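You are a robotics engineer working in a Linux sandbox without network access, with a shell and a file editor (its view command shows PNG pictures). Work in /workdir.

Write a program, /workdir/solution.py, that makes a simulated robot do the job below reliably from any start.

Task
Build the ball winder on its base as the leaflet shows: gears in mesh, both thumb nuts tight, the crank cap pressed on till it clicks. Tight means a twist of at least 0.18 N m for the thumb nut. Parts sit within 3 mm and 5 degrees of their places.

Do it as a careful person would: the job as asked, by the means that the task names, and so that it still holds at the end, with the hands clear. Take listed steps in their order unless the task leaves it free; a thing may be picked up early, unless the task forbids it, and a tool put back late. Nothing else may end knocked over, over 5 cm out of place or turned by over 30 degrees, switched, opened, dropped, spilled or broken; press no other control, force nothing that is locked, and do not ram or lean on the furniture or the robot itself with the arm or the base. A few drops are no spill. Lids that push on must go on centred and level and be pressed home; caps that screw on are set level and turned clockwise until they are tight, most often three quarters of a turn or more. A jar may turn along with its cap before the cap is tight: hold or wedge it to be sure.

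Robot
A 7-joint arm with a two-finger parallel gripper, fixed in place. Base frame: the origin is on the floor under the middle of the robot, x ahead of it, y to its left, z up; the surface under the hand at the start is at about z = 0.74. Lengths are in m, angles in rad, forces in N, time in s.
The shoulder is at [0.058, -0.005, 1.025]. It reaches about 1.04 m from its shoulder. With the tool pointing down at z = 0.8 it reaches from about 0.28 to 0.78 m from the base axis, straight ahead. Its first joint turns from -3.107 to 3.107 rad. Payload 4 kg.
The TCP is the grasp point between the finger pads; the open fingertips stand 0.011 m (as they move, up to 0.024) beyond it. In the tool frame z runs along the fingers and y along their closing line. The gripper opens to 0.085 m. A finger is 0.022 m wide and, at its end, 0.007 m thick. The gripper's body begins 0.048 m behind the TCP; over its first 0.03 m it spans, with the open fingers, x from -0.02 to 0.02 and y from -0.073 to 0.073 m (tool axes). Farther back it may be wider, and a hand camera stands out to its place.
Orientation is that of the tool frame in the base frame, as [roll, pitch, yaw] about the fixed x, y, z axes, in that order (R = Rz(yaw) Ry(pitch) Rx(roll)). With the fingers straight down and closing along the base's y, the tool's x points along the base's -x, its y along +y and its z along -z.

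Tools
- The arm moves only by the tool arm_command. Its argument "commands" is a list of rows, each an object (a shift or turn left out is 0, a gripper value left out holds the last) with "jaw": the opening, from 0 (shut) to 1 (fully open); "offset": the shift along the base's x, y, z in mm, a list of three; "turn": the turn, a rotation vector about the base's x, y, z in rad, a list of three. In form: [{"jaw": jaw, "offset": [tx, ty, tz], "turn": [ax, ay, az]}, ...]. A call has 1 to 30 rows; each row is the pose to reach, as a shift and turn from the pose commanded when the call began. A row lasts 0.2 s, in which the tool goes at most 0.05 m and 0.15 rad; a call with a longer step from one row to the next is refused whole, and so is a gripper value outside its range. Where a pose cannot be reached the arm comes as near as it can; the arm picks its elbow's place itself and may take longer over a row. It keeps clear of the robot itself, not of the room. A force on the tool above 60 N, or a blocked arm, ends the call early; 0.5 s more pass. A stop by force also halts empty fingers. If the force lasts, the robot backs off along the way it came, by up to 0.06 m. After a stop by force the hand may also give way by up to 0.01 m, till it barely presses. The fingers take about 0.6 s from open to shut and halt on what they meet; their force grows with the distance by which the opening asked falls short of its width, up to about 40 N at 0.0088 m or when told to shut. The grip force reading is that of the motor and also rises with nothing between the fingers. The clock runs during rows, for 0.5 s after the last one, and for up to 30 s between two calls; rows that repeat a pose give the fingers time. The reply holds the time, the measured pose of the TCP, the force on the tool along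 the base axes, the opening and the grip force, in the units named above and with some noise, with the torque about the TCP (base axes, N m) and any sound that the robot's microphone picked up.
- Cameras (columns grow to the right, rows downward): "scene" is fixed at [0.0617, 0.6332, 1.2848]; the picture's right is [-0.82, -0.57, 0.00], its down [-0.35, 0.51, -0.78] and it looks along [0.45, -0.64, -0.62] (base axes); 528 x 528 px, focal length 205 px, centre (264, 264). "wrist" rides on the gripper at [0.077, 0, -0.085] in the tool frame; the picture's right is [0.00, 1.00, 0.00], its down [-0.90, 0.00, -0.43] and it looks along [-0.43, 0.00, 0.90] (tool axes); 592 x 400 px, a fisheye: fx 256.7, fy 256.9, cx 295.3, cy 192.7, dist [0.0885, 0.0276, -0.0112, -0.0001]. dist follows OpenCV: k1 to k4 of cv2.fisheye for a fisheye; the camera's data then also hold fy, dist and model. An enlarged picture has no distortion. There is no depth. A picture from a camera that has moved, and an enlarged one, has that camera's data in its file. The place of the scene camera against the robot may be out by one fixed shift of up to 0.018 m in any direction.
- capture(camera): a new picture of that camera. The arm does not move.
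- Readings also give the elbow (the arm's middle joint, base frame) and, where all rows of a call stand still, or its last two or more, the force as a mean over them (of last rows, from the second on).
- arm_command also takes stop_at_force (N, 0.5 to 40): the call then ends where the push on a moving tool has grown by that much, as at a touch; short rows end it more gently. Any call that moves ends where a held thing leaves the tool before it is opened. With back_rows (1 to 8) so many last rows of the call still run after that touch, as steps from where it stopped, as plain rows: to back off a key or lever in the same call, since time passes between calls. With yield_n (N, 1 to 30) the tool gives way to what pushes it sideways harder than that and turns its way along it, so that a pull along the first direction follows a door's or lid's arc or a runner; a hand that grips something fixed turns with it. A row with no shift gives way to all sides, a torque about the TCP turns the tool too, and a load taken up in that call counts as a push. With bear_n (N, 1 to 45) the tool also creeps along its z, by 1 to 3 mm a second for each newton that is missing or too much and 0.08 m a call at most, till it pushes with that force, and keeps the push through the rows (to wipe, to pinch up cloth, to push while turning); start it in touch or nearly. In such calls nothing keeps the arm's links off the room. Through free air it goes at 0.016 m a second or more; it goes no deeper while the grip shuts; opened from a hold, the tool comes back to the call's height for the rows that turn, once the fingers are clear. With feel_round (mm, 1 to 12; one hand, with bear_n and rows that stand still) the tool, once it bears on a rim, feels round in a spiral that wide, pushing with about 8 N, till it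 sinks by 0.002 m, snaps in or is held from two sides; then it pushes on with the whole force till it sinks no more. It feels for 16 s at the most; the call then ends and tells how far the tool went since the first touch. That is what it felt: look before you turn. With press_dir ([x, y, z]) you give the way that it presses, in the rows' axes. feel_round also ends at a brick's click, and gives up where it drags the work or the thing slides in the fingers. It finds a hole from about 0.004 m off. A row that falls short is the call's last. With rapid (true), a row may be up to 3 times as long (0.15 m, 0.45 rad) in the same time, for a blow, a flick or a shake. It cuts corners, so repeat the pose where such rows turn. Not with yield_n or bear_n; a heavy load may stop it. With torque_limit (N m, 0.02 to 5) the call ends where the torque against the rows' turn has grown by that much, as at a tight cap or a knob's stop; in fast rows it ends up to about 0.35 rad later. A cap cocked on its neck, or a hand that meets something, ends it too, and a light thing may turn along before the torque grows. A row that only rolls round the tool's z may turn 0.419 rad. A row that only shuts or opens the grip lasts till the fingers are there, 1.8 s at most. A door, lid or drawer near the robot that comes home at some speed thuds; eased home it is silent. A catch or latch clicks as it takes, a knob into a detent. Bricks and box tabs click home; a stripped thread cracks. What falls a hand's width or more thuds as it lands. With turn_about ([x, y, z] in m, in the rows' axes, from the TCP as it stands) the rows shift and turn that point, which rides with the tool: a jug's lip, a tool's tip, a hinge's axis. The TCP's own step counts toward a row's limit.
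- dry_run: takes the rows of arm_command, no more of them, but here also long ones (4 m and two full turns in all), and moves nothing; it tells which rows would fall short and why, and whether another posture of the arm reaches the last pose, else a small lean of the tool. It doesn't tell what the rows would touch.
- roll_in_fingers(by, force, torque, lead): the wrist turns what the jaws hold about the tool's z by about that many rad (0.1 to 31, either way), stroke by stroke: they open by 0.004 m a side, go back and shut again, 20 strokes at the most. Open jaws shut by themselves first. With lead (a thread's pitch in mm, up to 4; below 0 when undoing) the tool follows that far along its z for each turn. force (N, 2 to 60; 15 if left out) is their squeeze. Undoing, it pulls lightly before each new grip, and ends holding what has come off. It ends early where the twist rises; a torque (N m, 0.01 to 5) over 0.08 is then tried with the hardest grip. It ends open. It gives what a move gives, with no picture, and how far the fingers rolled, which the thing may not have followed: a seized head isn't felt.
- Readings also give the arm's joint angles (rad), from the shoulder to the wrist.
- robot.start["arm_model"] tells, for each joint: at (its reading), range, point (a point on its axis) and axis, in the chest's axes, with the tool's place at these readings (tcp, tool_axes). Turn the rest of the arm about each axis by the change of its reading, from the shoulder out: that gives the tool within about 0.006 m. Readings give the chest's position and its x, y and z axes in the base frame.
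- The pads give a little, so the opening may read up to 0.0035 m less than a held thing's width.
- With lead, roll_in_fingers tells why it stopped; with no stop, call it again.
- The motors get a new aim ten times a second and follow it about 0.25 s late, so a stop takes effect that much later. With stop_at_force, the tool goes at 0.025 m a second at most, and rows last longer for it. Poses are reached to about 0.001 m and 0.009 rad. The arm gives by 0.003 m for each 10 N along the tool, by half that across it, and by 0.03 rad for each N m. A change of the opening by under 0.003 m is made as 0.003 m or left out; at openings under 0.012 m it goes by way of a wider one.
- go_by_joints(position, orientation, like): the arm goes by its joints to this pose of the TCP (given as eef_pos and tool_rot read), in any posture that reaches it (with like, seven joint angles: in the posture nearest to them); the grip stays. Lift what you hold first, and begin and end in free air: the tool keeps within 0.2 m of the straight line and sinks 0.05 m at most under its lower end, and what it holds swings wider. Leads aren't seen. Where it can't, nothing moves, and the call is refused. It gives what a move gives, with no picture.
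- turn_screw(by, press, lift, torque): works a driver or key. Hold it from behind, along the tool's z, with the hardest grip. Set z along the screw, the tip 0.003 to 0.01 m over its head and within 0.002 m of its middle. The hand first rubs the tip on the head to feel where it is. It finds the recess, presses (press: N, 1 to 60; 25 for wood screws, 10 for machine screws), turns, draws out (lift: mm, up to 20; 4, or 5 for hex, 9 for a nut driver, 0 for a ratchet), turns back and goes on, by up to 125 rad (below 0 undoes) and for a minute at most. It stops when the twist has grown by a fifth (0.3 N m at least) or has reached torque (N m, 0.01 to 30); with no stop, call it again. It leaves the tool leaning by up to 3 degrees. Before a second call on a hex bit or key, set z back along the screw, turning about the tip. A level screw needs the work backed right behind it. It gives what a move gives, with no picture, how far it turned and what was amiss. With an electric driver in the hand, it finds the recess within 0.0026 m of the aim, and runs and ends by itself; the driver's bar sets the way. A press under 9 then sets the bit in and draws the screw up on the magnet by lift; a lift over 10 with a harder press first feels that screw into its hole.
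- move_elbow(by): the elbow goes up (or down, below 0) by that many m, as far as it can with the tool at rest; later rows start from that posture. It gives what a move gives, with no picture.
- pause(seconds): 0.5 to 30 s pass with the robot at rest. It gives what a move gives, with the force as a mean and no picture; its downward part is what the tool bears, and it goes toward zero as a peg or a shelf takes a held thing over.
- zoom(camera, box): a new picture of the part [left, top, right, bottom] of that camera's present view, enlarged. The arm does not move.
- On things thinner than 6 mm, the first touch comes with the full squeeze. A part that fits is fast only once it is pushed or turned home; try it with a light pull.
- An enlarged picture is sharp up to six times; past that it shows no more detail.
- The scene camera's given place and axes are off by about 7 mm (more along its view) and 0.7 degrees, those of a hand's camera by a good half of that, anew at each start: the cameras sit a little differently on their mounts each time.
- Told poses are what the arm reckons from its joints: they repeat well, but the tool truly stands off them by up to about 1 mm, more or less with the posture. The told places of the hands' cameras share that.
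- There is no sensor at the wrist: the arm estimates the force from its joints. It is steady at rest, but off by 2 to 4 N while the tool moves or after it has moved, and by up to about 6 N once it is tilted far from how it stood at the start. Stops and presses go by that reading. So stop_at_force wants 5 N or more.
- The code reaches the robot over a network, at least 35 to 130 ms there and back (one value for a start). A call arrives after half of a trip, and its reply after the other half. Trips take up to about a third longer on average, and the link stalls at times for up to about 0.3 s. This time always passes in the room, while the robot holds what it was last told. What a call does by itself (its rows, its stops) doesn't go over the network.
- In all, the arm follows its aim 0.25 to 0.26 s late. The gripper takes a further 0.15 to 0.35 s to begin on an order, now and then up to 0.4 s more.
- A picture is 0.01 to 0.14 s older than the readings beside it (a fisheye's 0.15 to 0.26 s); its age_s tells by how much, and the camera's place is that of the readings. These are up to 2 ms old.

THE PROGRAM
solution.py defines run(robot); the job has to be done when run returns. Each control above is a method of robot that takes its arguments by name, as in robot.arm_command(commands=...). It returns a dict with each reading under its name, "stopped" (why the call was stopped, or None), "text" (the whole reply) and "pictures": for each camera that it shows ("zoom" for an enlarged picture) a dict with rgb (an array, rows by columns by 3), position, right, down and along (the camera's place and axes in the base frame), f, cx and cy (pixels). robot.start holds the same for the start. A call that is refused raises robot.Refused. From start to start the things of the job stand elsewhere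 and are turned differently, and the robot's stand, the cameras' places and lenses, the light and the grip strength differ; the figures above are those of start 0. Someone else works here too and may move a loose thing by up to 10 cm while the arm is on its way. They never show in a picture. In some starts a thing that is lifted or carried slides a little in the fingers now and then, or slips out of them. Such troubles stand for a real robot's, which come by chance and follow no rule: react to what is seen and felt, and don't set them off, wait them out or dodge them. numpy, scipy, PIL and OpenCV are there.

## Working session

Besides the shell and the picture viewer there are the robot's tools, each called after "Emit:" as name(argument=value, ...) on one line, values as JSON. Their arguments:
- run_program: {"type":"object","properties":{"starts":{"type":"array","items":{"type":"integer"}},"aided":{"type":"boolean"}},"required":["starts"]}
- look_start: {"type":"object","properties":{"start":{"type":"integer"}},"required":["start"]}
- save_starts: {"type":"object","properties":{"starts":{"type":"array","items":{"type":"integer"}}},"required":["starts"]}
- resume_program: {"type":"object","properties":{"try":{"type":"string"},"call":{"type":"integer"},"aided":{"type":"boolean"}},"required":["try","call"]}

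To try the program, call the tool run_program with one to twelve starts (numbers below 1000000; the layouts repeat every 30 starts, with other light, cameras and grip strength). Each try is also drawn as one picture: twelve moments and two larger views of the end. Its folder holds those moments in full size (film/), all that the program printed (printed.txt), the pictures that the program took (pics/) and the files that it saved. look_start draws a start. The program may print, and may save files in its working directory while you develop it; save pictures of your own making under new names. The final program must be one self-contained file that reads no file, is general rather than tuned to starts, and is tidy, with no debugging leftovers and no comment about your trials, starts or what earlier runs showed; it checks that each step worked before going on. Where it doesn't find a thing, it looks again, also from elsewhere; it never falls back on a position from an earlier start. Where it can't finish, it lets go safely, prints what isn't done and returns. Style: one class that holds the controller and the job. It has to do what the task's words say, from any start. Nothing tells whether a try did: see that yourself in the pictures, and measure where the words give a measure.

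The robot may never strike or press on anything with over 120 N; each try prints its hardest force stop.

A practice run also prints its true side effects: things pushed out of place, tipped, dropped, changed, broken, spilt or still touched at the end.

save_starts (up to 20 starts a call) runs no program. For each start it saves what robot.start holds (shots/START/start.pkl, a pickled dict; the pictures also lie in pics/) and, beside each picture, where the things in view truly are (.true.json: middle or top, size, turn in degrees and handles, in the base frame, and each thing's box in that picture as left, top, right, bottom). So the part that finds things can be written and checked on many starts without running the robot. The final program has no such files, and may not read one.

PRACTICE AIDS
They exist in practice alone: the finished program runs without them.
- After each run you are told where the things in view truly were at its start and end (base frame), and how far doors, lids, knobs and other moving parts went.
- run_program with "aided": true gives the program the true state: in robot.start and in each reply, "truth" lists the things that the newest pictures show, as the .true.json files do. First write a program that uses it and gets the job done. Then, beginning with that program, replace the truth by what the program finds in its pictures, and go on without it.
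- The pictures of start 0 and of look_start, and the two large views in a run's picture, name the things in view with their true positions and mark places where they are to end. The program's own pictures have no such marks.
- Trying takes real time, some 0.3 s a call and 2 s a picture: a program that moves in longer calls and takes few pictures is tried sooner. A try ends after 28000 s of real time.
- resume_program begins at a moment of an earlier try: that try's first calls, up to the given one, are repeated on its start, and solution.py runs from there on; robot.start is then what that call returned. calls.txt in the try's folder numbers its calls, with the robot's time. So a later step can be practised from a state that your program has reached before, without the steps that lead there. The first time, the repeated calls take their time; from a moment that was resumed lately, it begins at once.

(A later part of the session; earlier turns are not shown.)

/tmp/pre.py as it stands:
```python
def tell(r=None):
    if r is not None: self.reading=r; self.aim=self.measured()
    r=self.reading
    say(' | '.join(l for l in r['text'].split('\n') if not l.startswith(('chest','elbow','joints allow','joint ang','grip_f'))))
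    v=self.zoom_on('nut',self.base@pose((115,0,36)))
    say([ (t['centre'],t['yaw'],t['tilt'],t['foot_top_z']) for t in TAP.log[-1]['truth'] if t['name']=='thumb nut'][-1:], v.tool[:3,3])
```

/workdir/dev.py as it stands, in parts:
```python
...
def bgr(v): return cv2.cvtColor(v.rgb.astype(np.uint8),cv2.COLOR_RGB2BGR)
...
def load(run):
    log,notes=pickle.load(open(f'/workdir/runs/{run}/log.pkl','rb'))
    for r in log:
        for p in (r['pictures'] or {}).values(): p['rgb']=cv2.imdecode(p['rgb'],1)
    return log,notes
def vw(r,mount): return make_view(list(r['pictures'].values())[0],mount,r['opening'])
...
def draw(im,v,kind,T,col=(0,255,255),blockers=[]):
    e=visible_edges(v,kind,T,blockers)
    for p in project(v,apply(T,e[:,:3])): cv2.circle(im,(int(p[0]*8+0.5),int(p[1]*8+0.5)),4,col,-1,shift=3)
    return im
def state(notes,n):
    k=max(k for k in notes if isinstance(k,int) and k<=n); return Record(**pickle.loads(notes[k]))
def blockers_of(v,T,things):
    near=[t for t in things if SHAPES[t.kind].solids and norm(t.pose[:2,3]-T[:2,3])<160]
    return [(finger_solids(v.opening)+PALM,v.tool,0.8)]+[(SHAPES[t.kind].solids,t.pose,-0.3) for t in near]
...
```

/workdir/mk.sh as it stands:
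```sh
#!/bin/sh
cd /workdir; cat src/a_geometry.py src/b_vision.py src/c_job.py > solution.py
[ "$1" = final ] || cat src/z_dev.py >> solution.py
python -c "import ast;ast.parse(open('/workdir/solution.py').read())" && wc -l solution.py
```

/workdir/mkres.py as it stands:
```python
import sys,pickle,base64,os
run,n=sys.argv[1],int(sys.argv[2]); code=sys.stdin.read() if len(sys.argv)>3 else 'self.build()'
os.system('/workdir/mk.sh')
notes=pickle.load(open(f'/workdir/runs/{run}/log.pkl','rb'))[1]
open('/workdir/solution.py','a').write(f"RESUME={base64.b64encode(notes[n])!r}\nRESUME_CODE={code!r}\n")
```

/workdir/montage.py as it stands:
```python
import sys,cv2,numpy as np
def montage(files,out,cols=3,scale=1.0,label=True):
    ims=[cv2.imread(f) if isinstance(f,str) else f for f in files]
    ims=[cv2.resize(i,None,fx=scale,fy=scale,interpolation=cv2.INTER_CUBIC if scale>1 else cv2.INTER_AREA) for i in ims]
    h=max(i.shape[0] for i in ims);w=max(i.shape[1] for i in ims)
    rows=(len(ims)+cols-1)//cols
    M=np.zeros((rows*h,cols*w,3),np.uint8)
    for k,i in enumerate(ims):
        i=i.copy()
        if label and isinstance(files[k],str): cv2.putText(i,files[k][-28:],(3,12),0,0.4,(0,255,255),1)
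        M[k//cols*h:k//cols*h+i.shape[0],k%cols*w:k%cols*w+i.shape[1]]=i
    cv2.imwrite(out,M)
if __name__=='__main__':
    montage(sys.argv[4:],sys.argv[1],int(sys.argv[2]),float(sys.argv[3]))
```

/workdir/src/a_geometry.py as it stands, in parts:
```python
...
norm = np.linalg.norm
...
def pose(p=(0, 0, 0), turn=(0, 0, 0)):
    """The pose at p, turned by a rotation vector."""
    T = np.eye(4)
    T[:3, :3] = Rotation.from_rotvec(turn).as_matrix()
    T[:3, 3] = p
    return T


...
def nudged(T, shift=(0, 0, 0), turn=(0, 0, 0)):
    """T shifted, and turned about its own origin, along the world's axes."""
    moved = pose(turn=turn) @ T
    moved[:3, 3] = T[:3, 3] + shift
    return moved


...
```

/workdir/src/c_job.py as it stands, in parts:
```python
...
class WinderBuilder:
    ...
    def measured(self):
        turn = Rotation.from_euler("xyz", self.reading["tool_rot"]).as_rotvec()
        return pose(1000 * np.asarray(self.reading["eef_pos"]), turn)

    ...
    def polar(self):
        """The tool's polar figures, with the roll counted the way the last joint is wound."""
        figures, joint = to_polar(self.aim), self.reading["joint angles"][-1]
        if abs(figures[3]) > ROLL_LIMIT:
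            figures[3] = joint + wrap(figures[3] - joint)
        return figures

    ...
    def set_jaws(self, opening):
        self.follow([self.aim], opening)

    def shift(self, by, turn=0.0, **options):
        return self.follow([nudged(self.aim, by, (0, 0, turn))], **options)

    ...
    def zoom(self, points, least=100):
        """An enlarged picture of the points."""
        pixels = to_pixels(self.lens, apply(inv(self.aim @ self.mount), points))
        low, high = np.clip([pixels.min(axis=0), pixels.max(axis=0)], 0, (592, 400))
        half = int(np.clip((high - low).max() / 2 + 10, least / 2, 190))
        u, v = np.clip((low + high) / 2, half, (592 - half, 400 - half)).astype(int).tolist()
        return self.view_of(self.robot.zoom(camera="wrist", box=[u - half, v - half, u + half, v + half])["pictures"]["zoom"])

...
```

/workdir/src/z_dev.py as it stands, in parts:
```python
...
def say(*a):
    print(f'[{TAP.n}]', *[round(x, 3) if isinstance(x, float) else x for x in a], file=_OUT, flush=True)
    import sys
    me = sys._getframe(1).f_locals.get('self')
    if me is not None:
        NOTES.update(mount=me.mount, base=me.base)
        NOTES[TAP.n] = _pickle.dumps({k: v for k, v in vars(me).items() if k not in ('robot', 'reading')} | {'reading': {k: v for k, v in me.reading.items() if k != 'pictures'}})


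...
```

```bash
cd /workdir; cat runs/016_start0/say.txt; cat runs/016_start0/calls.txt | tail -12 | cut -c1-250
```

```text
[2] lower 7.9 [-2.0, -1.4, 0.7] stopped in row 4: the force on
[2] time: 289.4 | eef_pos: [0.5842, 0.035, 0.8199] | tool_rot: [3.14, -0.002, 0.269] | wrist_force: [-2.0, -1.4, 0.7] | moment: [-0.12, 0.04, 0.08] | gripper_width: 0.026 | stopped in row 4: the force on the tool changed by as much as was asked; the commanded pose now lies on the row's line, as far along as the tool got
[3] [([0.585, 0.035, 0.8], -166.0, 0, [0.792, 0.807])] [583.52  34.65 819.55]
[4] time: 293.2 | eef_pos: [0.5851, 0.0358, 0.8194] | tool_rot: [3.14, 0.0, -1.733] | wrist_force: [0.8, 0.0, -0.6] | mean force: [0.58, -0.03, -0.82] | moment: [-0.04, 0.05, 0.17] | gripper_width: 0.026
[5] [([0.585, 0.035, 0.8], 80.0, 0, [0.792, 0.807])] [584.7   35.86 819.44]
[6] time: 352.9 | eef_pos: [0.5854, 0.0356, 0.818] | tool_rot: [3.126, 0.004, -1.737] | wrist_force: [0.8, -0.2, -1.1] | mean force: [0.93, -0.18, -1.12] | moment: [0.02, 0.06, 0.04] | gripper_width: 0.0389 | fingers rolled: 12.566 | strokes: 6
[7] [([0.585, 0.035, 0.797], 80.0, 0, [0.79, 0.805])] [585.    35.38 817.82]
[8] time: 413.8 | eef_pos: [0.5852, 0.0346, 0.816] | tool_rot: [3.127, -0.002, -1.738] | wrist_force: [1.1, -0.5, -1.4] | mean force: [1.14, -0.6, -1.5] | moment: [0.21, 0.16, -0.05] | gripper_width: 0.0389 | fingers rolled: 12.566 | strokes: 6
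[9] [([0.585, 0.035, 0.795], 79.0, 0, [0.787, 0.802])] [584.55  34.61 815.81]
[10] time: 469.9 | eef_pos: [0.585, 0.0344, 0.8153] | tool_rot: [3.12, -0.011, -2.389] | wrist_force: [1.2, 1.7, -0.7] | mean force: [1.2, 1.69, -0.64] | moment: [-0.15, 0.16, 0.08] | gripper_width: 0.0392 | fingers rolled: 10.507 | strokes: 6 | stopped: the twist at the wrist rose to the torque asked for
[11] [([0.585, 0.035, 0.792], 178.0, 0, [0.785, 0.8])] [584.52  34.43 814.99]
154 281.8 s arm_command
155 287.9 s arm_command
156 289.4 s arm_command
157 289.4 s zoom
158 293.2 s arm_command
159 293.3 s zoom
160 352.9 s roll_in_fingers
161 352.9 s zoom
162 413.8 s roll_in_fingers
163 413.8 s zoom
164 469.9 s roll_in_fingers
165 469.9 s zoom
```

```bash
cd /workdir; cat >> /tmp/pre.py <<'EOF'
def spin(angle, step=0.41, **kw):
    n=int(abs(angle)/step)+1
    axis=-self.aim[:3,2]
    rows=[{'turn':(axis*angle*min(k,n)/n).tolist()} for k in range(1,n+3)]
    self.reading=self.robot.arm_command(commands=rows,**kw)
    self.aim=self.measured() if self.reading['stopped'] else nudged(self.aim,turn=axis*angle)
def brief(tag=''):
    r=self.reading
    say(tag,r['time'],r['eef_pos'],r['tool_rot'],r.get('mean force',r['wrist_force']),r['moment'],r['gripper_width'],r['grip_force'],r['joint angles'][2],r['joint angles'][6],(r['stopped'] or '')[:60])
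def nut():
    self.robot.zoom(camera='wrist',box=[250,150,350,250])
    say([ (t['centre'],t['yaw'],t['tilt'],t['foot_top_z']) for t in TAP.log[-1]['truth'] if t['name']=='thumb nut'][-1:])
EOF
(cat /tmp/pre.py; cat <<'EOF'
brief()
for k in range(8):
    self.set_jaws(34); brief('open')
    spin(2.5-self.polar()[3]); brief('back')
    self.shift((0,0,-1.0 if k else 0), opening=22.5); brief('shut')
    spin(-5.0, torque_limit=0.3); brief('turn'); nut()
    if self.reading['stopped']: break
self.set_jaws(34); spin(0.5-self.polar()[3]); self.set_jaws(0); brief('hard'); nut()
for k in range(14):
    spin(-0.05); brief('step'); nut()
    if abs(self.reading['moment'][2])>0.9: break
EOF
) | python mkres.py 016_start0 5 code
```

```text
1284 solution.pyTraceback (most recent call last):
  File "/workdir/mkres.py", line 5, in <module>
    open('/workdir/solution.py','a').write(f"RESUME={base64.b64encode(notes[n])!r}\nRESUME_CODE={code!r}\n")
                                                                      ~~~~~^^^
KeyError: 5
```

Emit:
resume_program(try="016_start0", call=159, aided=true)

```text
start 0: the program ran to its end; ended at 293 s after 0 calls; force stops 0; side effects: bw nut is still touched; picture: runs/017_start0/film.png
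truly, at the start (base frame, m): large gear middle [0.504, 0.449, 0.76], turned -165.0 degrees; middle gear middle [0.489, 0.553, 0.75], turned 160.0 degrees; small gear middle [0.359, 0.232, 0.76], turned 38.0 degrees; bridge plate middle [0.708, 0.37, 0.754], turned -79.0 degrees; spacer middle [0.619, 0.005, 0.752], turned 91.0 degrees; spacer middle [0.495, 0.194, 0.752], turned 163.0 degrees; crank middle [0.645, -0.093, 0.764], turned -35.0 degrees; winding cone middle [0.388, 0.038, 0.784], turned 52.0 degrees; yarn guide middle [0.598, -0.187, 0.791], turned -72.0 degrees; thumb nut middle [0.697, -0.198, 0.747], turned 111.0 degrees; thumb nut middle [0.503, -0.04, 0.747], turned 179.0 degrees; crank cap middle [0.708, 0.01, 0.748], turned 44.0 degrees; leaflet middle [0.884, 0.15, 0.873], turned -90.0 degrees
truly, at the end (base frame, m): large gear middle [0.585, 0.105, 0.778], turned 180.0 degrees; middle gear middle [0.585, 0.168, 0.768], turned -179.0 degrees; small gear middle [0.585, 0.206, 0.778], turned 88.0 degrees; bridge plate middle [0.585, 0.151, 0.782], turned -90.0 degrees; spacer middle [0.585, 0.035, 0.768], turned -146.0 degrees; crank middle [0.645, -0.093, 0.764], turned -35.0 degrees; winding cone middle [0.388, 0.038, 0.784], turned 52.0 degrees; yarn guide middle [0.598, -0.187, 0.791], turned -72.0 degrees; thumb nut middle [0.697, -0.198, 0.747], turned 111.0 degrees; thumb nut middle [0.585, 0.035, 0.8], turned 80.0 degrees; crank cap middle [0.708, 0.01, 0.748], turned 44.0 degrees; leaflet middle [0.884, 0.15, 0.873], turned -90.0 degrees; plate rest middle [0.708, 0.37, 0.746], turned -79.0 degrees
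Traceback (most recent call last):
  File "solution.py", line 1275, in run
    _run(tap)
    ~~~~^^^^^
  File "solution.py", line 1225, in run
    WinderBuilder(robot).build()
    ~~~~~~~~~~~~~^^^^^^^
  File "solution.py", line 747, in __init__
    self.lens = lens_of(robot.start["pictures"]["wrist"])
                        ~~~~~~~~~~~~~~~~~~~~~~~^^^^^^^^^
KeyError: 'wrist'

cpu 0 calls 0 time 293.3
```

```bash
cd /workdir; cat runs/017_start0/say.txt
```

```text
(no output)
```

```bash
cd /workdir; sed -i "s/me = sys._getframe(1).f_locals.get('self')/me = sys._getframe(1).f_locals.get('self') or sys._getframe(1).f_globals.get('self')/" src/z_dev.py
(cat /tmp/pre.py; cat <<'EOF'
self.reading=self.robot.start; self.aim=self.measured()
brief()
for k in range(8):
    self.set_jaws(34); brief('open')
    spin(2.5-self.polar()[3]); brief('back')
    self.shift((0,0,-1.0 if k else 0), opening=22.5); brief('shut')
    spin(-5.0, torque_limit=0.3); brief('turn'); nut()
    if self.reading['stopped']: break
self.set_jaws(34); spin(0.5-self.polar()[3]); self.set_jaws(0); brief('hard'); nut()
for k in range(14):
    spin(-0.05); brief('step'); nut()
    if abs(self.reading['moment'][2])>0.9: break
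EOF
) | python mkres.py 016_start0 2 code
```

```text
1284 solution.py
```

Emit:
resume_program(try="016_start0", call=158, aided=true)

```text
start 0: the program ran to its end; ended at 418 s after 72 calls; force stops 0; side effects: bw nut is still touched; picture: runs/018_start0/film.png
truly, at the start (base frame, m): large gear middle [0.504, 0.449, 0.76], turned -165.0 degrees; middle gear middle [0.489, 0.553, 0.75], turned 160.0 degrees; small gear middle [0.359, 0.232, 0.76], turned 38.0 degrees; bridge plate middle [0.708, 0.37, 0.754], turned -79.0 degrees; spacer middle [0.619, 0.005, 0.752], turned 91.0 degrees; spacer middle [0.495, 0.194, 0.752], turned 163.0 degrees; crank middle [0.645, -0.093, 0.764], turned -35.0 degrees; winding cone middle [0.388, 0.038, 0.784], turned 52.0 degrees; yarn guide middle [0.598, -0.187, 0.791], turned -72.0 degrees; thumb nut middle [0.697, -0.198, 0.747], turned 111.0 degrees; thumb nut middle [0.503, -0.04, 0.747], turned 179.0 degrees; crank cap middle [0.708, 0.01, 0.748], turned 44.0 degrees; leaflet middle [0.884, 0.15, 0.873], turned -90.0 degrees
truly, at the end (base frame, m): large gear middle [0.585, 0.105, 0.778], turned 180.0 degrees; middle gear middle [0.585, 0.168, 0.768], turned -179.0 degrees; small gear middle [0.585, 0.206, 0.778], turned 88.0 degrees; bridge plate middle [0.586, 0.151, 0.782], turned -90.0 degrees; crank middle [0.645, -0.093, 0.764], turned -35.0 degrees; winding cone middle [0.388, 0.038, 0.784], turned 52.0 degrees; yarn guide middle [0.598, -0.187, 0.791], turned -72.0 degrees; thumb nut middle [0.697, -0.198, 0.747], turned 111.0 degrees; thumb nut middle [0.585, 0.035, 0.792], turned 167.0 degrees; crank cap middle [0.708, 0.01, 0.748], turned 44.0 degrees; leaflet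 middle [0.884, 0.15, 0.873], turned -90.0 degrees; plate rest middle [0.708, 0.37, 0.746], turned -79.0 degrees
cpu 1 calls 72 time 417.9
```

```bash
cd /workdir; cat runs/018_start0/say.txt
```

```text
[0]  293.2 [0.5851, 0.0356, 0.8197] [3.14, 0.0, -1.733] [0.58, -0.03, -0.82] [-0.04, 0.05, 0.17] 0.026 40.1 0.693 -1.326 
[1] open 294.7 [0.5852, 0.0356, 0.8197] [3.14, 0.0, -1.733] [0.77, 0.27, -0.63] [-0.02, 0.06, 0.19] 0.035 0.1 0.693 -1.326 
[2] back 299.1 [0.5851, 0.0351, 0.8191] [3.138, -0.007, 2.569] [1.11, 0.99, -0.77] [-0.16, -0.03, 0.05] 0.035 0.0 -1.086 1.801 
[3] shut 300.7 [0.585, 0.035, 0.8192] [3.14, -0.007, 2.569] [1.08, 1.16, -0.75] [-0.19, -0.05, 0.05] 0.025 9.8 -1.086 1.801 
[4] turn 306.8 [0.585, 0.0351, 0.8192] [3.138, -0.005, -2.444] [-0.85, -2.32, -0.13] [-0.03, 0.2, 0.06] 0.025 9.6 1.182 -1.766 
[5] [([0.585, 0.035, 0.799], 150.0, 0, [0.791, 0.806])]
[6] open 308.4 [0.5853, 0.0354, 0.8193] [3.139, -0.005, -2.434] [0.62, -0.58, -1.45] [0.18, 0.18, 0.15] 0.034 0.1 1.176 -1.761 
[7] back 313.3 [0.5855, 0.0357, 0.8194] [3.138, -0.007, 2.564] [1.77, 0.62, 0.55] [-0.15, 0.19, 0.01] 0.034 0.0 -0.972 1.857 
[8] shut 314.5 [0.585, 0.0351, 0.8186] [3.14, -0.007, 2.562] [-0.02, 0.29, -0.15] [-0.18, 0.05, 0.12] 0.026 12.6 -0.969 1.857 
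[9] turn 319.3 [0.5855, 0.0357, 0.8179] [3.14, -0.003, -2.436] [0.97, 0.31, -1.09] [-0.31, -0.01, 0.0] 0.025 10.2 1.126 -1.785 
[10] [([0.585, 0.035, 0.798], -125.0, 0, [0.79, 0.805])]
[11] open 320.9 [0.5856, 0.0357, 0.818] [3.14, -0.003, -2.436] [0.55, 1.53, -1.07] [-0.26, -0.03, 0.0] 0.034 0.0 1.126 -1.785 
[12] back 325.7 [0.5857, 0.0357, 0.818] [-3.141, -0.006, 2.569] [1.27, 0.5, -0.53] [-0.16, 0.17, 0.11] 0.034 0.0 -1.215 1.738 
[13] shut 326.9 [0.5852, 0.0351, 0.818] [-3.14, -0.006, 2.569] [0.96, 0.08, -0.11] [-0.29, 0.39, 0.14] 0.026 10.4 -1.213 1.738 
[14] turn 331.7 [0.5855, 0.0353, 0.8172] [3.137, -0.005, -2.435] [1.0, -2.79, -1.19] [0.28, 0.22, 0.08] 0.026 9.7 1.152 -1.772 
[15] [([0.585, 0.035, 0.797], -44.0, 0, [0.789, 0.804])]
[16] open 333.1 [0.5855, 0.0354, 0.8173] [3.137, -0.005, -2.435] [1.27, -1.53, -1.72] [0.26, 0.19, 0.1] 0.034 0.0 1.152 -1.772 
[17] back 337.9 [0.5855, 0.0357, 0.8168] [3.14, -0.004, 2.566] [1.19, 1.1, -0.3] [-0.12, 0.15, 0.03] 0.034 0.1 -1.112 1.778 
[18] shut 339.1 [0.5851, 0.035, 0.817] [-3.142, -0.004, 2.564] [0.63, 0.3, -0.74] [-0.19, 0.3, 0.07] 0.025 10.2 -1.11 1.778 
[19] turn 343.9 [0.5844, 0.0349, 0.8159] [3.142, -0.003, -2.442] [-0.8, -2.83, -1.81] [0.02, 0.15, 0.09] 0.025 10.0 1.101 -1.796 
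[20] [([0.585, 0.035, 0.796], 26.0, 0, [0.788, 0.803])]
[21] open 345.5 [0.585, 0.0357, 0.8167] [-3.141, -0.004, -2.433] [-0.17, -0.08, -2.57] [-0.16, 0.0, 0.11] 0.034 0.0 1.096 -1.794 
[22] back 350.4 [0.585, 0.0354, 0.8162] [3.138, -0.005, 2.565] [1.36, 0.93, -0.41] [-0.2, 0.09, 0.08] 0.034 0.0 -1.08 1.794 
[23] shut 351.5 [0.5848, 0.0348, 0.8156] [3.14, -0.005, 2.564] [0.17, 0.42, -0.46] [-0.26, 0.0, 0.16] 0.026 10.6 -1.079 1.794 
[24] turn 356.4 [0.5857, 0.0358, 0.8162] [3.138, 0.0, -2.433] [1.09, -2.1, 0.49] [0.01, -0.18, -0.04] 0.025 8.1 1.229 -1.728 
[25] [([0.585, 0.035, 0.795], 116.0, 0, [0.787, 0.802])]
[26] open 357.8 [0.5851, 0.0358, 0.8156] [3.138, 0.0, -2.433] [1.64, -0.8, 0.3] [-0.04, 0.0, 0.04] 0.034 0.0 1.229 -1.726 
[27] back 362.6 [0.5851, 0.0358, 0.8156] [3.14, -0.005, 2.568] [0.26, 0.31, -0.56] [0.0, -0.05, 0.0] 0.034 0.1 -1.028 1.824 
[28] shut 363.7 [0.5851, 0.035, 0.8147] [-3.141, -0.005, 2.568] [1.12, -0.49, -0.63] [-0.01, 0.22, 0.08] 0.026 10.6 -1.025 1.824 
[29] turn 368.5 [0.586, 0.0357, 0.8154] [3.138, -0.005, -2.435] [1.91, -2.17, 0.07] [0.21, 0.08, -0.14] 0.025 8.2 1.229 -1.735 
[30] [([0.585, 0.035, 0.794], -154.0, 0, [0.786, 0.801])]
[31] open 370.1 [0.5852, 0.0352, 0.8143] [3.138, -0.005, -2.435] [2.51, -0.62, 0.26] [0.1, 0.24, 0.0] 0.034 0.1 1.227 -1.731 
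[32] back 374.9 [0.5857, 0.0354, 0.8144] [3.14, -0.004, 2.564] [0.62, 0.5, -0.08] [-0.1, 0.02, 0.18] 0.034 0.0 -1.028 1.817 
[33] shut 376.1 [0.5855, 0.0347, 0.814] [3.14, -0.003, 2.562] [0.59, -0.63, -0.21] [-0.16, 0.15, 0.15] 0.026 10.2 -1.026 1.817 
[34] turn 380.9 [0.5858, 0.0359, 0.8143] [3.14, -0.004, -2.433] [2.57, -1.82, 0.93] [0.22, 0.03, 0.04] 0.025 7.5 1.23 -1.73 
[35] [([0.585, 0.035, 0.793], -64.0, 0, [0.785, 0.8])]
[36] open 382.5 [0.5852, 0.0353, 0.8132] [-3.142, -0.002, -2.433] [1.75, -0.95, 0.72] [0.15, 0.12, 0.13] 0.034 0.0 1.229 -1.724 
[37] back 387.3 [0.5852, 0.036, 0.8131] [3.138, -0.005, 2.566] [1.81, 0.38, 0.71] [-0.1, 0.08, 0.09] 0.034 0.1 -1.052 1.806 
[38] shut 388.4 [0.5847, 0.0351, 0.8131] [3.142, -0.005, 2.566] [0.25, -0.69, 1.97] [-0.18, 0.27, 0.03] 0.026 10.0 -1.051 1.806 
[39] turn 394.9 [0.5855, 0.0357, 0.8131] [-3.141, -0.002, -2.429] [0.44, 0.17, 1.49] [-0.03, -0.04, 0.15] 0.025 9.0 1.122 -1.772 
[40] [([0.585, 0.035, 0.792], -179.0, 0, [0.785, 0.8])]
[43] hard 401.0 [0.5855, 0.0355, 0.8126] [3.14, -0.005, 0.569] [1.68, 0.09, -0.42] [-0.19, 0.16, 0.06] 0.026 39.8 -1.059 -0.204 
[44] [([0.585, 0.035, 0.792], -179.0, 0, [0.785, 0.8])]
[45] step 402.2 [0.5855, 0.0355, 0.8126] [3.14, -0.005, 0.523] [1.44, 0.24, -1.68] [-0.2, 0.06, 0.13] 0.026 39.5 -1.049 -0.244 
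[46] [([0.585, 0.035, 0.792], 179.0, 0, [0.785, 0.8])]
[47] step 403.4 [0.5855, 0.0354, 0.8126] [-3.142, -0.003, 0.471] [1.62, -0.55, -1.1] [0.08, 0.16, 0.14] 0.026 39.6 -1.037 -0.29 
[48] [([0.585, 0.035, 0.792], 176.0, 0, [0.785, 0.8])]
[49] step 404.6 [0.5855, 0.0353, 0.8126] [-3.141, -0.004, 0.422] [1.86, 0.56, -0.37] [0.01, 0.39, 0.15] 0.026 39.8 -1.026 -0.332 
[50] [([0.585, 0.035, 0.792], 176.0, 0, [0.785, 0.8])]
[51] step 405.8 [0.5855, 0.0353, 0.8126] [3.141, -0.004, 0.374] [1.36, -0.08, -0.76] [-0.1, 0.2, 0.27] 0.026 39.5 -1.014 -0.375 
[52] [([0.585, 0.035, 0.792], 175.0, 0, [0.785, 0.8])]
[53] step 407.1 [0.5856, 0.0352, 0.8125] [-3.14, -0.005, 0.321] [2.26, -0.99, -0.92] [0.26, 0.37, 0.08] 0.025 39.7 -1.004 -0.421 
[54] [([0.585, 0.035, 0.792], 175.0, 0, [0.785, 0.8])]
[55] step 408.3 [0.5856, 0.0352, 0.8125] [3.142, -0.006, 0.27] [2.0, -0.36, -0.4] [-0.19, 0.05, 0.23] 0.025 39.7 -1.005 -0.473 
[56] [([0.585, 0.035, 0.792], 175.0, 0, [0.785, 0.8])]
[57] step 409.5 [0.5856, 0.0352, 0.8125] [3.141, -0.005, 0.222] [1.45, -1.06, -0.39] [0.17, 0.13, 0.12] 0.025 39.6 -0.993 -0.517 
[58] [([0.585, 0.035, 0.792], 175.0, 0, [0.785, 0.8])]
[59] step 410.7 [0.5852, 0.0351, 0.8125] [3.14, -0.005, 0.171] [3.95, -0.92, 0.14] [0.07, 0.26, 0.34] 0.025 39.9 -0.981 -0.564 
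[60] [([0.585, 0.035, 0.792], 175.0, 0, [0.785, 0.8])]
[61] step 411.9 [0.5851, 0.0351, 0.8124] [3.14, -0.005, 0.124] [2.16, -1.1, -1.15] [-0.05, 0.09, 0.35] 0.025 39.4 -0.969 -0.604 
[62] [([0.585, 0.035, 0.792], 174.0, 0, [0.785, 0.8])]
[63] step 413.1 [0.5852, 0.0351, 0.8124] [-3.142, -0.007, 0.077] [0.92, 0.0, -0.47] [0.18, 0.04, 0.29] 0.025 39.8 -0.958 -0.646 
[64] [([0.585, 0.035, 0.792], 172.0, 0, [0.785, 0.8])]
[65] step 414.3 [0.5852, 0.035, 0.8124] [-3.141, -0.007, 0.029] [2.06, 0.44, -0.1] [-0.14, 0.24, 0.32] 0.025 40.1 -0.948 -0.686 
[66] [([0.585, 0.035, 0.792], 170.0, 0, [0.785, 0.8])]
[67] step 415.5 [0.5852, 0.035, 0.8124] [-3.141, -0.004, -0.024] [2.41, 0.87, 0.0] [0.14, 0.14, 0.48] 0.025 40.0 -0.934 -0.73 
[68] [([0.585, 0.035, 0.792], 168.0, 0, [0.785, 0.8])]
[69] step 416.7 [0.5851, 0.035, 0.8124] [-3.14, -0.004, -0.075] [1.06, -0.73, 0.66] [-0.12, 0.15, 0.34] 0.025 40.1 -0.937 -0.784 
[70] [([0.585, 0.035, 0.792], 168.0, 0, [0.785, 0.8])]
[71] step 417.9 [0.585, 0.0351, 0.8123] [-3.14, -0.004, -0.124] [1.42, 0.63, -0.98] [0.06, -0.07, 0.47] 0.025 39.7 -0.927 -0.824 
[72] [([0.585, 0.035, 0.792], 167.0, 0, [0.785, 0.8])]
```

```bash
cd /workdir; cat >> /tmp/pre.py <<'EOF'
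def avg(n=8):
    m=[]
    for k in range(n):
        self.reading=self.robot.pause(seconds=0.5); m.append(self.reading['moment'][2])
    say('avg',round(np.mean(m),3),round(np.std(m),3), [l for l in self.reading['text'].split('\n') if 'sound' in l or 'heard' in l])
EOF
(cat /tmp/pre.py; cat <<'EOF'
avg(); nut()
self.set_jaws(34); avg(); nut()
self.set_jaws(0); avg(); nut()
for k in range(16):
    spin(-0.08); brief('step'); print(self.reading['text'][-200:] if 'crack' in self.reading['text'] else '',end=''); avg(5); nut()
self.set_jaws(34); avg(); nut()
EOF
) | python mkres.py 018_start0 72 code
```

```text
1284 solution.py
```

Emit:
resume_program(try="018_start0", call=230, aided=true)

```text
start 0: the program ran to its end; ended at 561 s after 151 calls; force stops 0; side effects: none; picture: runs/019_start0/film.png
truly, at the start (base frame, m): large gear middle [0.504, 0.449, 0.76], turned -165.0 degrees; middle gear middle [0.489, 0.553, 0.75], turned 160.0 degrees; small gear middle [0.359, 0.232, 0.76], turned 38.0 degrees; bridge plate middle [0.708, 0.37, 0.754], turned -79.0 degrees; spacer middle [0.619, 0.005, 0.752], turned 91.0 degrees; spacer middle [0.495, 0.194, 0.752], turned 163.0 degrees; crank middle [0.645, -0.093, 0.764], turned -35.0 degrees; winding cone middle [0.388, 0.038, 0.784], turned 52.0 degrees; yarn guide middle [0.598, -0.187, 0.791], turned -72.0 degrees; thumb nut middle [0.697, -0.198, 0.747], turned 111.0 degrees; thumb nut middle [0.503, -0.04, 0.747], turned 179.0 degrees; crank cap middle [0.708, 0.01, 0.748], turned 44.0 degrees; leaflet middle [0.884, 0.15, 0.873], turned -90.0 degrees
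truly, at the end (base frame, m): large gear middle [0.585, 0.105, 0.778], turned 180.0 degrees; middle gear middle [0.585, 0.168, 0.768], turned -179.0 degrees; small gear middle [0.585, 0.206, 0.778], turned 88.0 degrees; bridge plate middle [0.586, 0.151, 0.782], turned -90.0 degrees; spacer middle [0.585, 0.035, 0.768], turned -146.0 degrees; crank middle [0.645, -0.093, 0.764], turned -35.0 degrees; winding cone middle [0.388, 0.038, 0.784], turned 52.0 degrees; yarn guide middle [0.598, -0.187, 0.791], turned -72.0 degrees; thumb nut middle [0.585, 0.035, 0.792], turned 165.0 degrees; crank cap middle [0.708, 0.01, 0.748], turned 44.0 degrees; leaflet middle [0.884, 0.15, 0.873], turned -90.0 degrees; plate rest middle [0.708, 0.37, 0.746], turned -79.0 degrees
cpu 1 calls 151 time 560.7
```

```bash
cd /workdir; cat runs/019_start0/say.txt | cut -c1-200
```

```text
[8] avg 0.248 0.119 []
[9] [([0.585, 0.035, 0.792], 167.0, 0, [0.785, 0.8])]
[18] avg 0.051 0.003 []
[19] [([0.585, 0.035, 0.792], 167.0, 0, [0.785, 0.8])]
[28] avg 0.07 0.087 []
[29] [([0.585, 0.035, 0.792], 167.0, 0, [0.785, 0.8])]
[30] step 447.5 [0.5848, 0.035, 0.812] [3.14, -0.007, -0.202] [1.84, -3.13, -0.12] [0.41, -0.04, 0.16] 0.026 39.6 -0.904 -0.899 
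[35] avg 0.126 0.103 []
[36] [([0.585, 0.035, 0.792], 167.0, 0, [0.785, 0.8])]
[37] step 453.9 [0.5854, 0.0349, 0.812] [3.136, 0.0, -0.286] [1.24, -2.51, -0.38] [0.1, 0.09, 0.18] 0.026 39.9 -0.881 -0.963 
[42] avg -0.102 0.081 []
[43] [([0.585, 0.035, 0.792], 167.0, 0, [0.785, 0.8])]
[44] step 460.3 [0.5852, 0.0349, 0.8119] [3.138, -0.004, -0.368] [-0.48, -1.33, -0.61] [0.11, -0.1, 0.03] 0.025 40.1 -0.862 -1.035 
[49] avg -0.08 0.12 []
[50] [([0.585, 0.035, 0.792], 167.0, 0, [0.785, 0.8])]
[51] step 466.8 [0.5849, 0.035, 0.8118] [3.138, 0.0, -0.449] [-0.7, -0.72, -0.85] [-0.03, 0.0, 0.17] 0.025 39.6 -0.86 -1.112 
[56] avg -0.028 0.017 []
[57] [([0.585, 0.035, 0.792], 167.0, 0, [0.785, 0.8])]
[58] step 473.2 [0.5855, 0.0347, 0.8119] [3.136, -0.003, -0.518] [0.89, -1.56, -1.61] [-0.38, 0.31, 0.22] 0.025 39.5 -0.841 -1.173 
[63] avg 0.102 0.067 []
[64] [([0.585, 0.035, 0.792], 167.0, 0, [0.785, 0.8])]
[65] step 479.6 [0.5851, 0.035, 0.812] [3.133, -0.005, -0.597] [1.22, -2.06, -0.69] [-0.16, 0.24, 0.22] 0.025 39.5 -0.817 -1.243 
[70] avg 0.112 0.046 []
[71] [([0.585, 0.035, 0.792], 166.0, 0, [0.785, 0.8])]
[72] step 486.0 [0.5844, 0.0355, 0.8118] [3.135, -0.002, -0.679] [0.0, -2.05, -0.68] [0.23, 0.03, 0.21] 0.026 39.4 -0.799 -1.309 
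[77] avg 0.09 0.079 []
[78] [([0.585, 0.035, 0.792], 166.0, 0, [0.785, 0.8])]
[79] step 492.4 [0.5851, 0.0349, 0.812] [3.14, -0.003, -0.764] [0.9, -0.46, -0.87] [-0.14, 0.19, 0.19] 0.026 39.5 -0.777 -1.377 
[84] avg 0.004 0.088 []
[85] [([0.585, 0.035, 0.792], 166.0, 0, [0.785, 0.8])]
[86] step 498.9 [0.5848, 0.0354, 0.812] [3.134, -0.005, -0.841] [-0.57, -2.1, 0.45] [-0.14, 0.24, 0.19] 0.026 39.9 -0.752 -1.445 
[91] avg 0.03 0.035 []
[92] [([0.585, 0.035, 0.792], 166.0, 0, [0.785, 0.8])]
[93] step 505.3 [0.5853, 0.0348, 0.8119] [3.135, -0.007, -0.927] [-0.01, -1.84, -1.37] [-0.02, -0.01, 0.15] 0.025 39.9 -0.75 -1.529 
[98] avg -0.024 0.089 []
[99] [([0.585, 0.035, 0.792], 166.0, 0, [0.785, 0.8])]
[100] step 511.7 [0.5847, 0.0354, 0.8121] [3.135, -0.007, -1.007] [0.03, -2.25, -0.04] [0.1, -0.07, 0.22] 0.025 40.3 -0.728 -1.597 
[105] avg 0.112 0.065 []
[106] [([0.585, 0.035, 0.792], 166.0, 0, [0.785, 0.8])]
[107] step 518.9 [0.5844, 0.0359, 0.812] [3.138, -0.003, -1.082] [1.2, -0.18, -1.03] [0.06, 0.16, 0.36] 0.025 40.0 -0.71 -1.656 
[112] avg 0.254 0.036 []
[113] [([0.585, 0.035, 0.792], 165.0, 0, [0.785, 0.8])]
[114] step 525.3 [0.5848, 0.0351, 0.8123] [3.138, -0.002, -1.161] [-1.39, 1.48, -0.47] [0.07, -0.27, 0.33] 0.025 39.4 -0.689 -1.716 
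[119] avg 0.178 0.061 []
[120] [([0.585, 0.035, 0.792], 165.0, 0, [0.785, 0.8])]
[121] step 531.9 [0.5853, 0.0341, 0.8122] [3.135, -0.002, -1.241] [-1.74, 1.3, -0.07] [-0.14, 0.38, 0.12] 0.026 40.1 -0.667 -1.778 
[126] avg 0.03 0.071 []
[127] [([0.585, 0.035, 0.792], 165.0, 0, [0.785, 0.8])]
[128] step 538.4 [0.5854, 0.0337, 0.8123] [3.131, -0.002, -1.321] [-2.55, -1.52, -0.91] [-0.06, -0.06, 0.09] 0.026 39.6 -0.644 -1.841 
[133] avg -0.006 0.058 []
[134] [([0.585, 0.035, 0.792], 165.0, 0, [0.785, 0.8])]
[135] step 544.8 [0.585, 0.0335, 0.8125] [3.138, -0.005, -1.41] [-0.92, -2.08, -0.05] [-0.13, 0.61, 0.07] 0.026 39.5 -0.639 -1.932 
[140] avg -0.132 0.05 []
[141] [([0.585, 0.035, 0.792], 165.0, 0, [0.785, 0.8])]
[150] avg -0.034 0.005 []
[151] [([0.585, 0.035, 0.792], 165.0, 0, [0.785, 0.8])]
```

```bash
cd /workdir; (cat /tmp/pre.py; cat <<'EOF'
self.set_jaws(34); spin(2.5-self.polar()[3]); self.shift((0,0,-1.0), opening=0); brief('shut')
spin(-5.0, torque_limit=0.3); brief('turn'); nut()
for lim in (0.25,0.3,0.35,0.4,0.5,0.7):
    self.set_jaws(34); spin(0.7-self.polar()[3]); self.set_jaws(0); brief('hard')
    spin(-1.4, step=0.1, torque_limit=lim); brief(f'lim {lim}'); nut()
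self.set_jaws(34)
EOF
) | python mkres.py 018_start0 35 code
```

```text
1284 solution.py
```

Emit:
resume_program(try="018_start0", call=193, aided=true)

```text
start 0: the program ran to its end; ended at 427 s after 36 calls; force stops 0; side effects: none; picture: runs/020_start0/film.png
truly, at the start (base frame, m): large gear middle [0.504, 0.449, 0.76], turned -165.0 degrees; middle gear middle [0.489, 0.553, 0.75], turned 160.0 degrees; small gear middle [0.359, 0.232, 0.76], turned 38.0 degrees; bridge plate middle [0.708, 0.37, 0.754], turned -79.0 degrees; spacer middle [0.619, 0.005, 0.752], turned 91.0 degrees; spacer middle [0.495, 0.194, 0.752], turned 163.0 degrees; crank middle [0.645, -0.093, 0.764], turned -35.0 degrees; winding cone middle [0.388, 0.038, 0.784], turned 52.0 degrees; yarn guide middle [0.598, -0.187, 0.791], turned -72.0 degrees; thumb nut middle [0.697, -0.198, 0.747], turned 111.0 degrees; thumb nut middle [0.503, -0.04, 0.747], turned 179.0 degrees; crank cap middle [0.708, 0.01, 0.748], turned 44.0 degrees; leaflet middle [0.884, 0.15, 0.873], turned -90.0 degrees
truly, at the end (base frame, m): large gear middle [0.585, 0.105, 0.778], turned 180.0 degrees; middle gear middle [0.585, 0.168, 0.768], turned -179.0 degrees; small gear middle [0.585, 0.206, 0.778], turned 88.0 degrees; bridge plate middle [0.585, 0.151, 0.782], turned -90.0 degrees; crank middle [0.645, -0.093, 0.764], turned -35.0 degrees; winding cone middle [0.388, 0.038, 0.784], turned 52.0 degrees; yarn guide middle [0.598, -0.187, 0.791], turned -72.0 degrees; thumb nut middle [0.697, -0.198, 0.747], turned 111.0 degrees; thumb nut middle [0.585, 0.035, 0.792], turned 167.0 degrees; crank cap middle [0.708, 0.01, 0.748], turned 44.0 degrees; leaflet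 middle [0.884, 0.15, 0.873], turned -90.0 degrees; plate rest middle [0.708, 0.37, 0.746], turned -79.0 degrees
cpu 0 calls 36 time 426.8
```

```bash
cd /workdir; cat runs/020_start0/say.txt | cut -c1-230
```

```text
[3] shut 388.4 [0.585, 0.0348, 0.8129] [3.14, 0.0, 2.569] [0.81, -1.04, 1.81] [-0.06, 0.08, 0.05] 0.026 39.6 -1.054 1.801 
[4] turn 392.1 [0.5856, 0.0352, 0.8127] [3.138, -0.007, 0.115] [-0.6, -0.1, -1.1] [0.01, -0.05, -0.27] 0.025 40.1 0.017 0.061 stopped in row 7: the torque grew by the amount asked; the c
[5] [([0.585, 0.035, 0.792], 172.0, 0, [0.785, 0.8])]
[8] hard 396.6 [0.5855, 0.0359, 0.8127] [3.134, -0.003, 0.775] [1.52, 0.73, 0.2] [0.03, 0.03, -0.02] 0.025 39.6 -0.454 0.374 
[9] lim 0.25 397.7 [0.5858, 0.0358, 0.8126] [3.141, -0.002, 0.64] [0.6, 3.2, 0.4] [-0.39, 0.01, -0.18] 0.025 39.5 -0.419 0.271 stopped in row 3: the torque grew by the amount asked; the c
[10] [([0.585, 0.035, 0.792], 172.0, 0, [0.785, 0.8])]
[13] hard 402.2 [0.5857, 0.0359, 0.8128] [-3.141, -0.002, 0.772] [1.58, 0.92, -0.98] [-0.11, 0.0, 0.07] 0.025 39.8 -0.452 0.379 
[14] lim 0.3 403.3 [0.5853, 0.0351, 0.8125] [3.141, -0.003, 0.63] [0.9, 0.9, -0.4] [-0.22, 0.34, -0.05] 0.025 40.2 -0.412 0.269 stopped in row 3: the torque grew by the amount asked; the c
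[15] [([0.585, 0.035, 0.792], 171.0, 0, [0.785, 0.8])]
[18] hard 407.6 [0.5859, 0.036, 0.8127] [3.138, -0.003, 0.775] [0.79, -0.09, -1.95] [0.03, -0.03, -0.01] 0.025 39.5 -0.447 0.386 
[19] lim 0.35 408.7 [0.5859, 0.0358, 0.8126] [3.141, -0.004, 0.646] [0.8, 1.6, -1.0] [-0.25, 0.12, -0.02] 0.025 39.7 -0.41 0.284 stopped in row 3: the torque grew by the amount asked; the c
[20] [([0.585, 0.035, 0.792], 172.0, 0, [0.785, 0.8])]
[23] hard 412.8 [0.586, 0.0361, 0.8128] [-3.141, -0.004, 0.773] [0.09, 0.05, -0.93] [-0.06, -0.16, 0.03] 0.025 39.9 -0.443 0.389 
[24] lim 0.4 413.9 [0.5861, 0.0359, 0.8128] [-3.141, -0.002, 0.618] [1.7, 1.4, -1.8] [-0.24, 0.16, -0.22] 0.025 39.7 -0.398 0.264 stopped in row 3: the torque grew by the amount asked; the c
[25] [([0.585, 0.035, 0.792], 171.0, 0, [0.785, 0.8])]
[28] hard 418.2 [0.586, 0.0361, 0.8126] [-3.142, -0.002, 0.777] [0.04, -0.47, 0.07] [0.04, 0.06, 0.09] 0.025 40.2 -0.438 0.396 
[29] lim 0.5 419.6 [0.5862, 0.0358, 0.8125] [-3.14, -0.002, 0.522] [0.3, 1.1, -1.6] [-0.22, 0.03, -0.2] 0.025 39.9 -0.368 0.19 stopped in row 4: the torque grew by the amount asked; the c
[30] [([0.585, 0.035, 0.792], 168.0, 0, [0.785, 0.8])]
[33] hard 423.9 [0.5859, 0.0359, 0.8127] [-3.14, -0.002, 0.771] [-0.59, 0.95, -0.28] [-0.09, -0.32, -0.2] 0.026 39.9 -0.429 0.398 
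[34] lim 0.7 425.4 [0.5867, 0.036, 0.8128] [-3.138, -0.002, 0.527] [1.0, 2.1, -0.1] [-0.14, 0.17, -0.02] 0.025 39.7 -0.365 0.201 stopped in row 3: the torque grew by the amount asked; the c
[35] [([0.585, 0.035, 0.792], 167.0, 0, [0.785, 0.8])]
```

```bash
cd /workdir; cat > /tmp/a.py <<'EOF'
from dev import *
log,n=load('013_start0'); ims=[]
for c in (33,38,40):
    v=vw(log[c-1],n['mount']); s=state(n,c)
    T=v.tool@s.load.hold if s.load is not None else [t for t in s.loose if t.kind=='nut' and norm(t.pose[:2,3]-(502,-40))<10][0].pose
    im=np.clip(bgr(v)*1.3,0,255).astype(np.uint8); ims.append(im.copy())
    draw(im,v,'nut',T,blockers=blockers_of(v,v.tool,[])); ims.append(im)
montage(ims[0::2]+ims[1::2],'/tmp/m.png',3,1.0)
EOF
python /tmp/a.py 2>&1 || PYTHONPATH=. python /tmp/a.py
```

```text
(no output)
```

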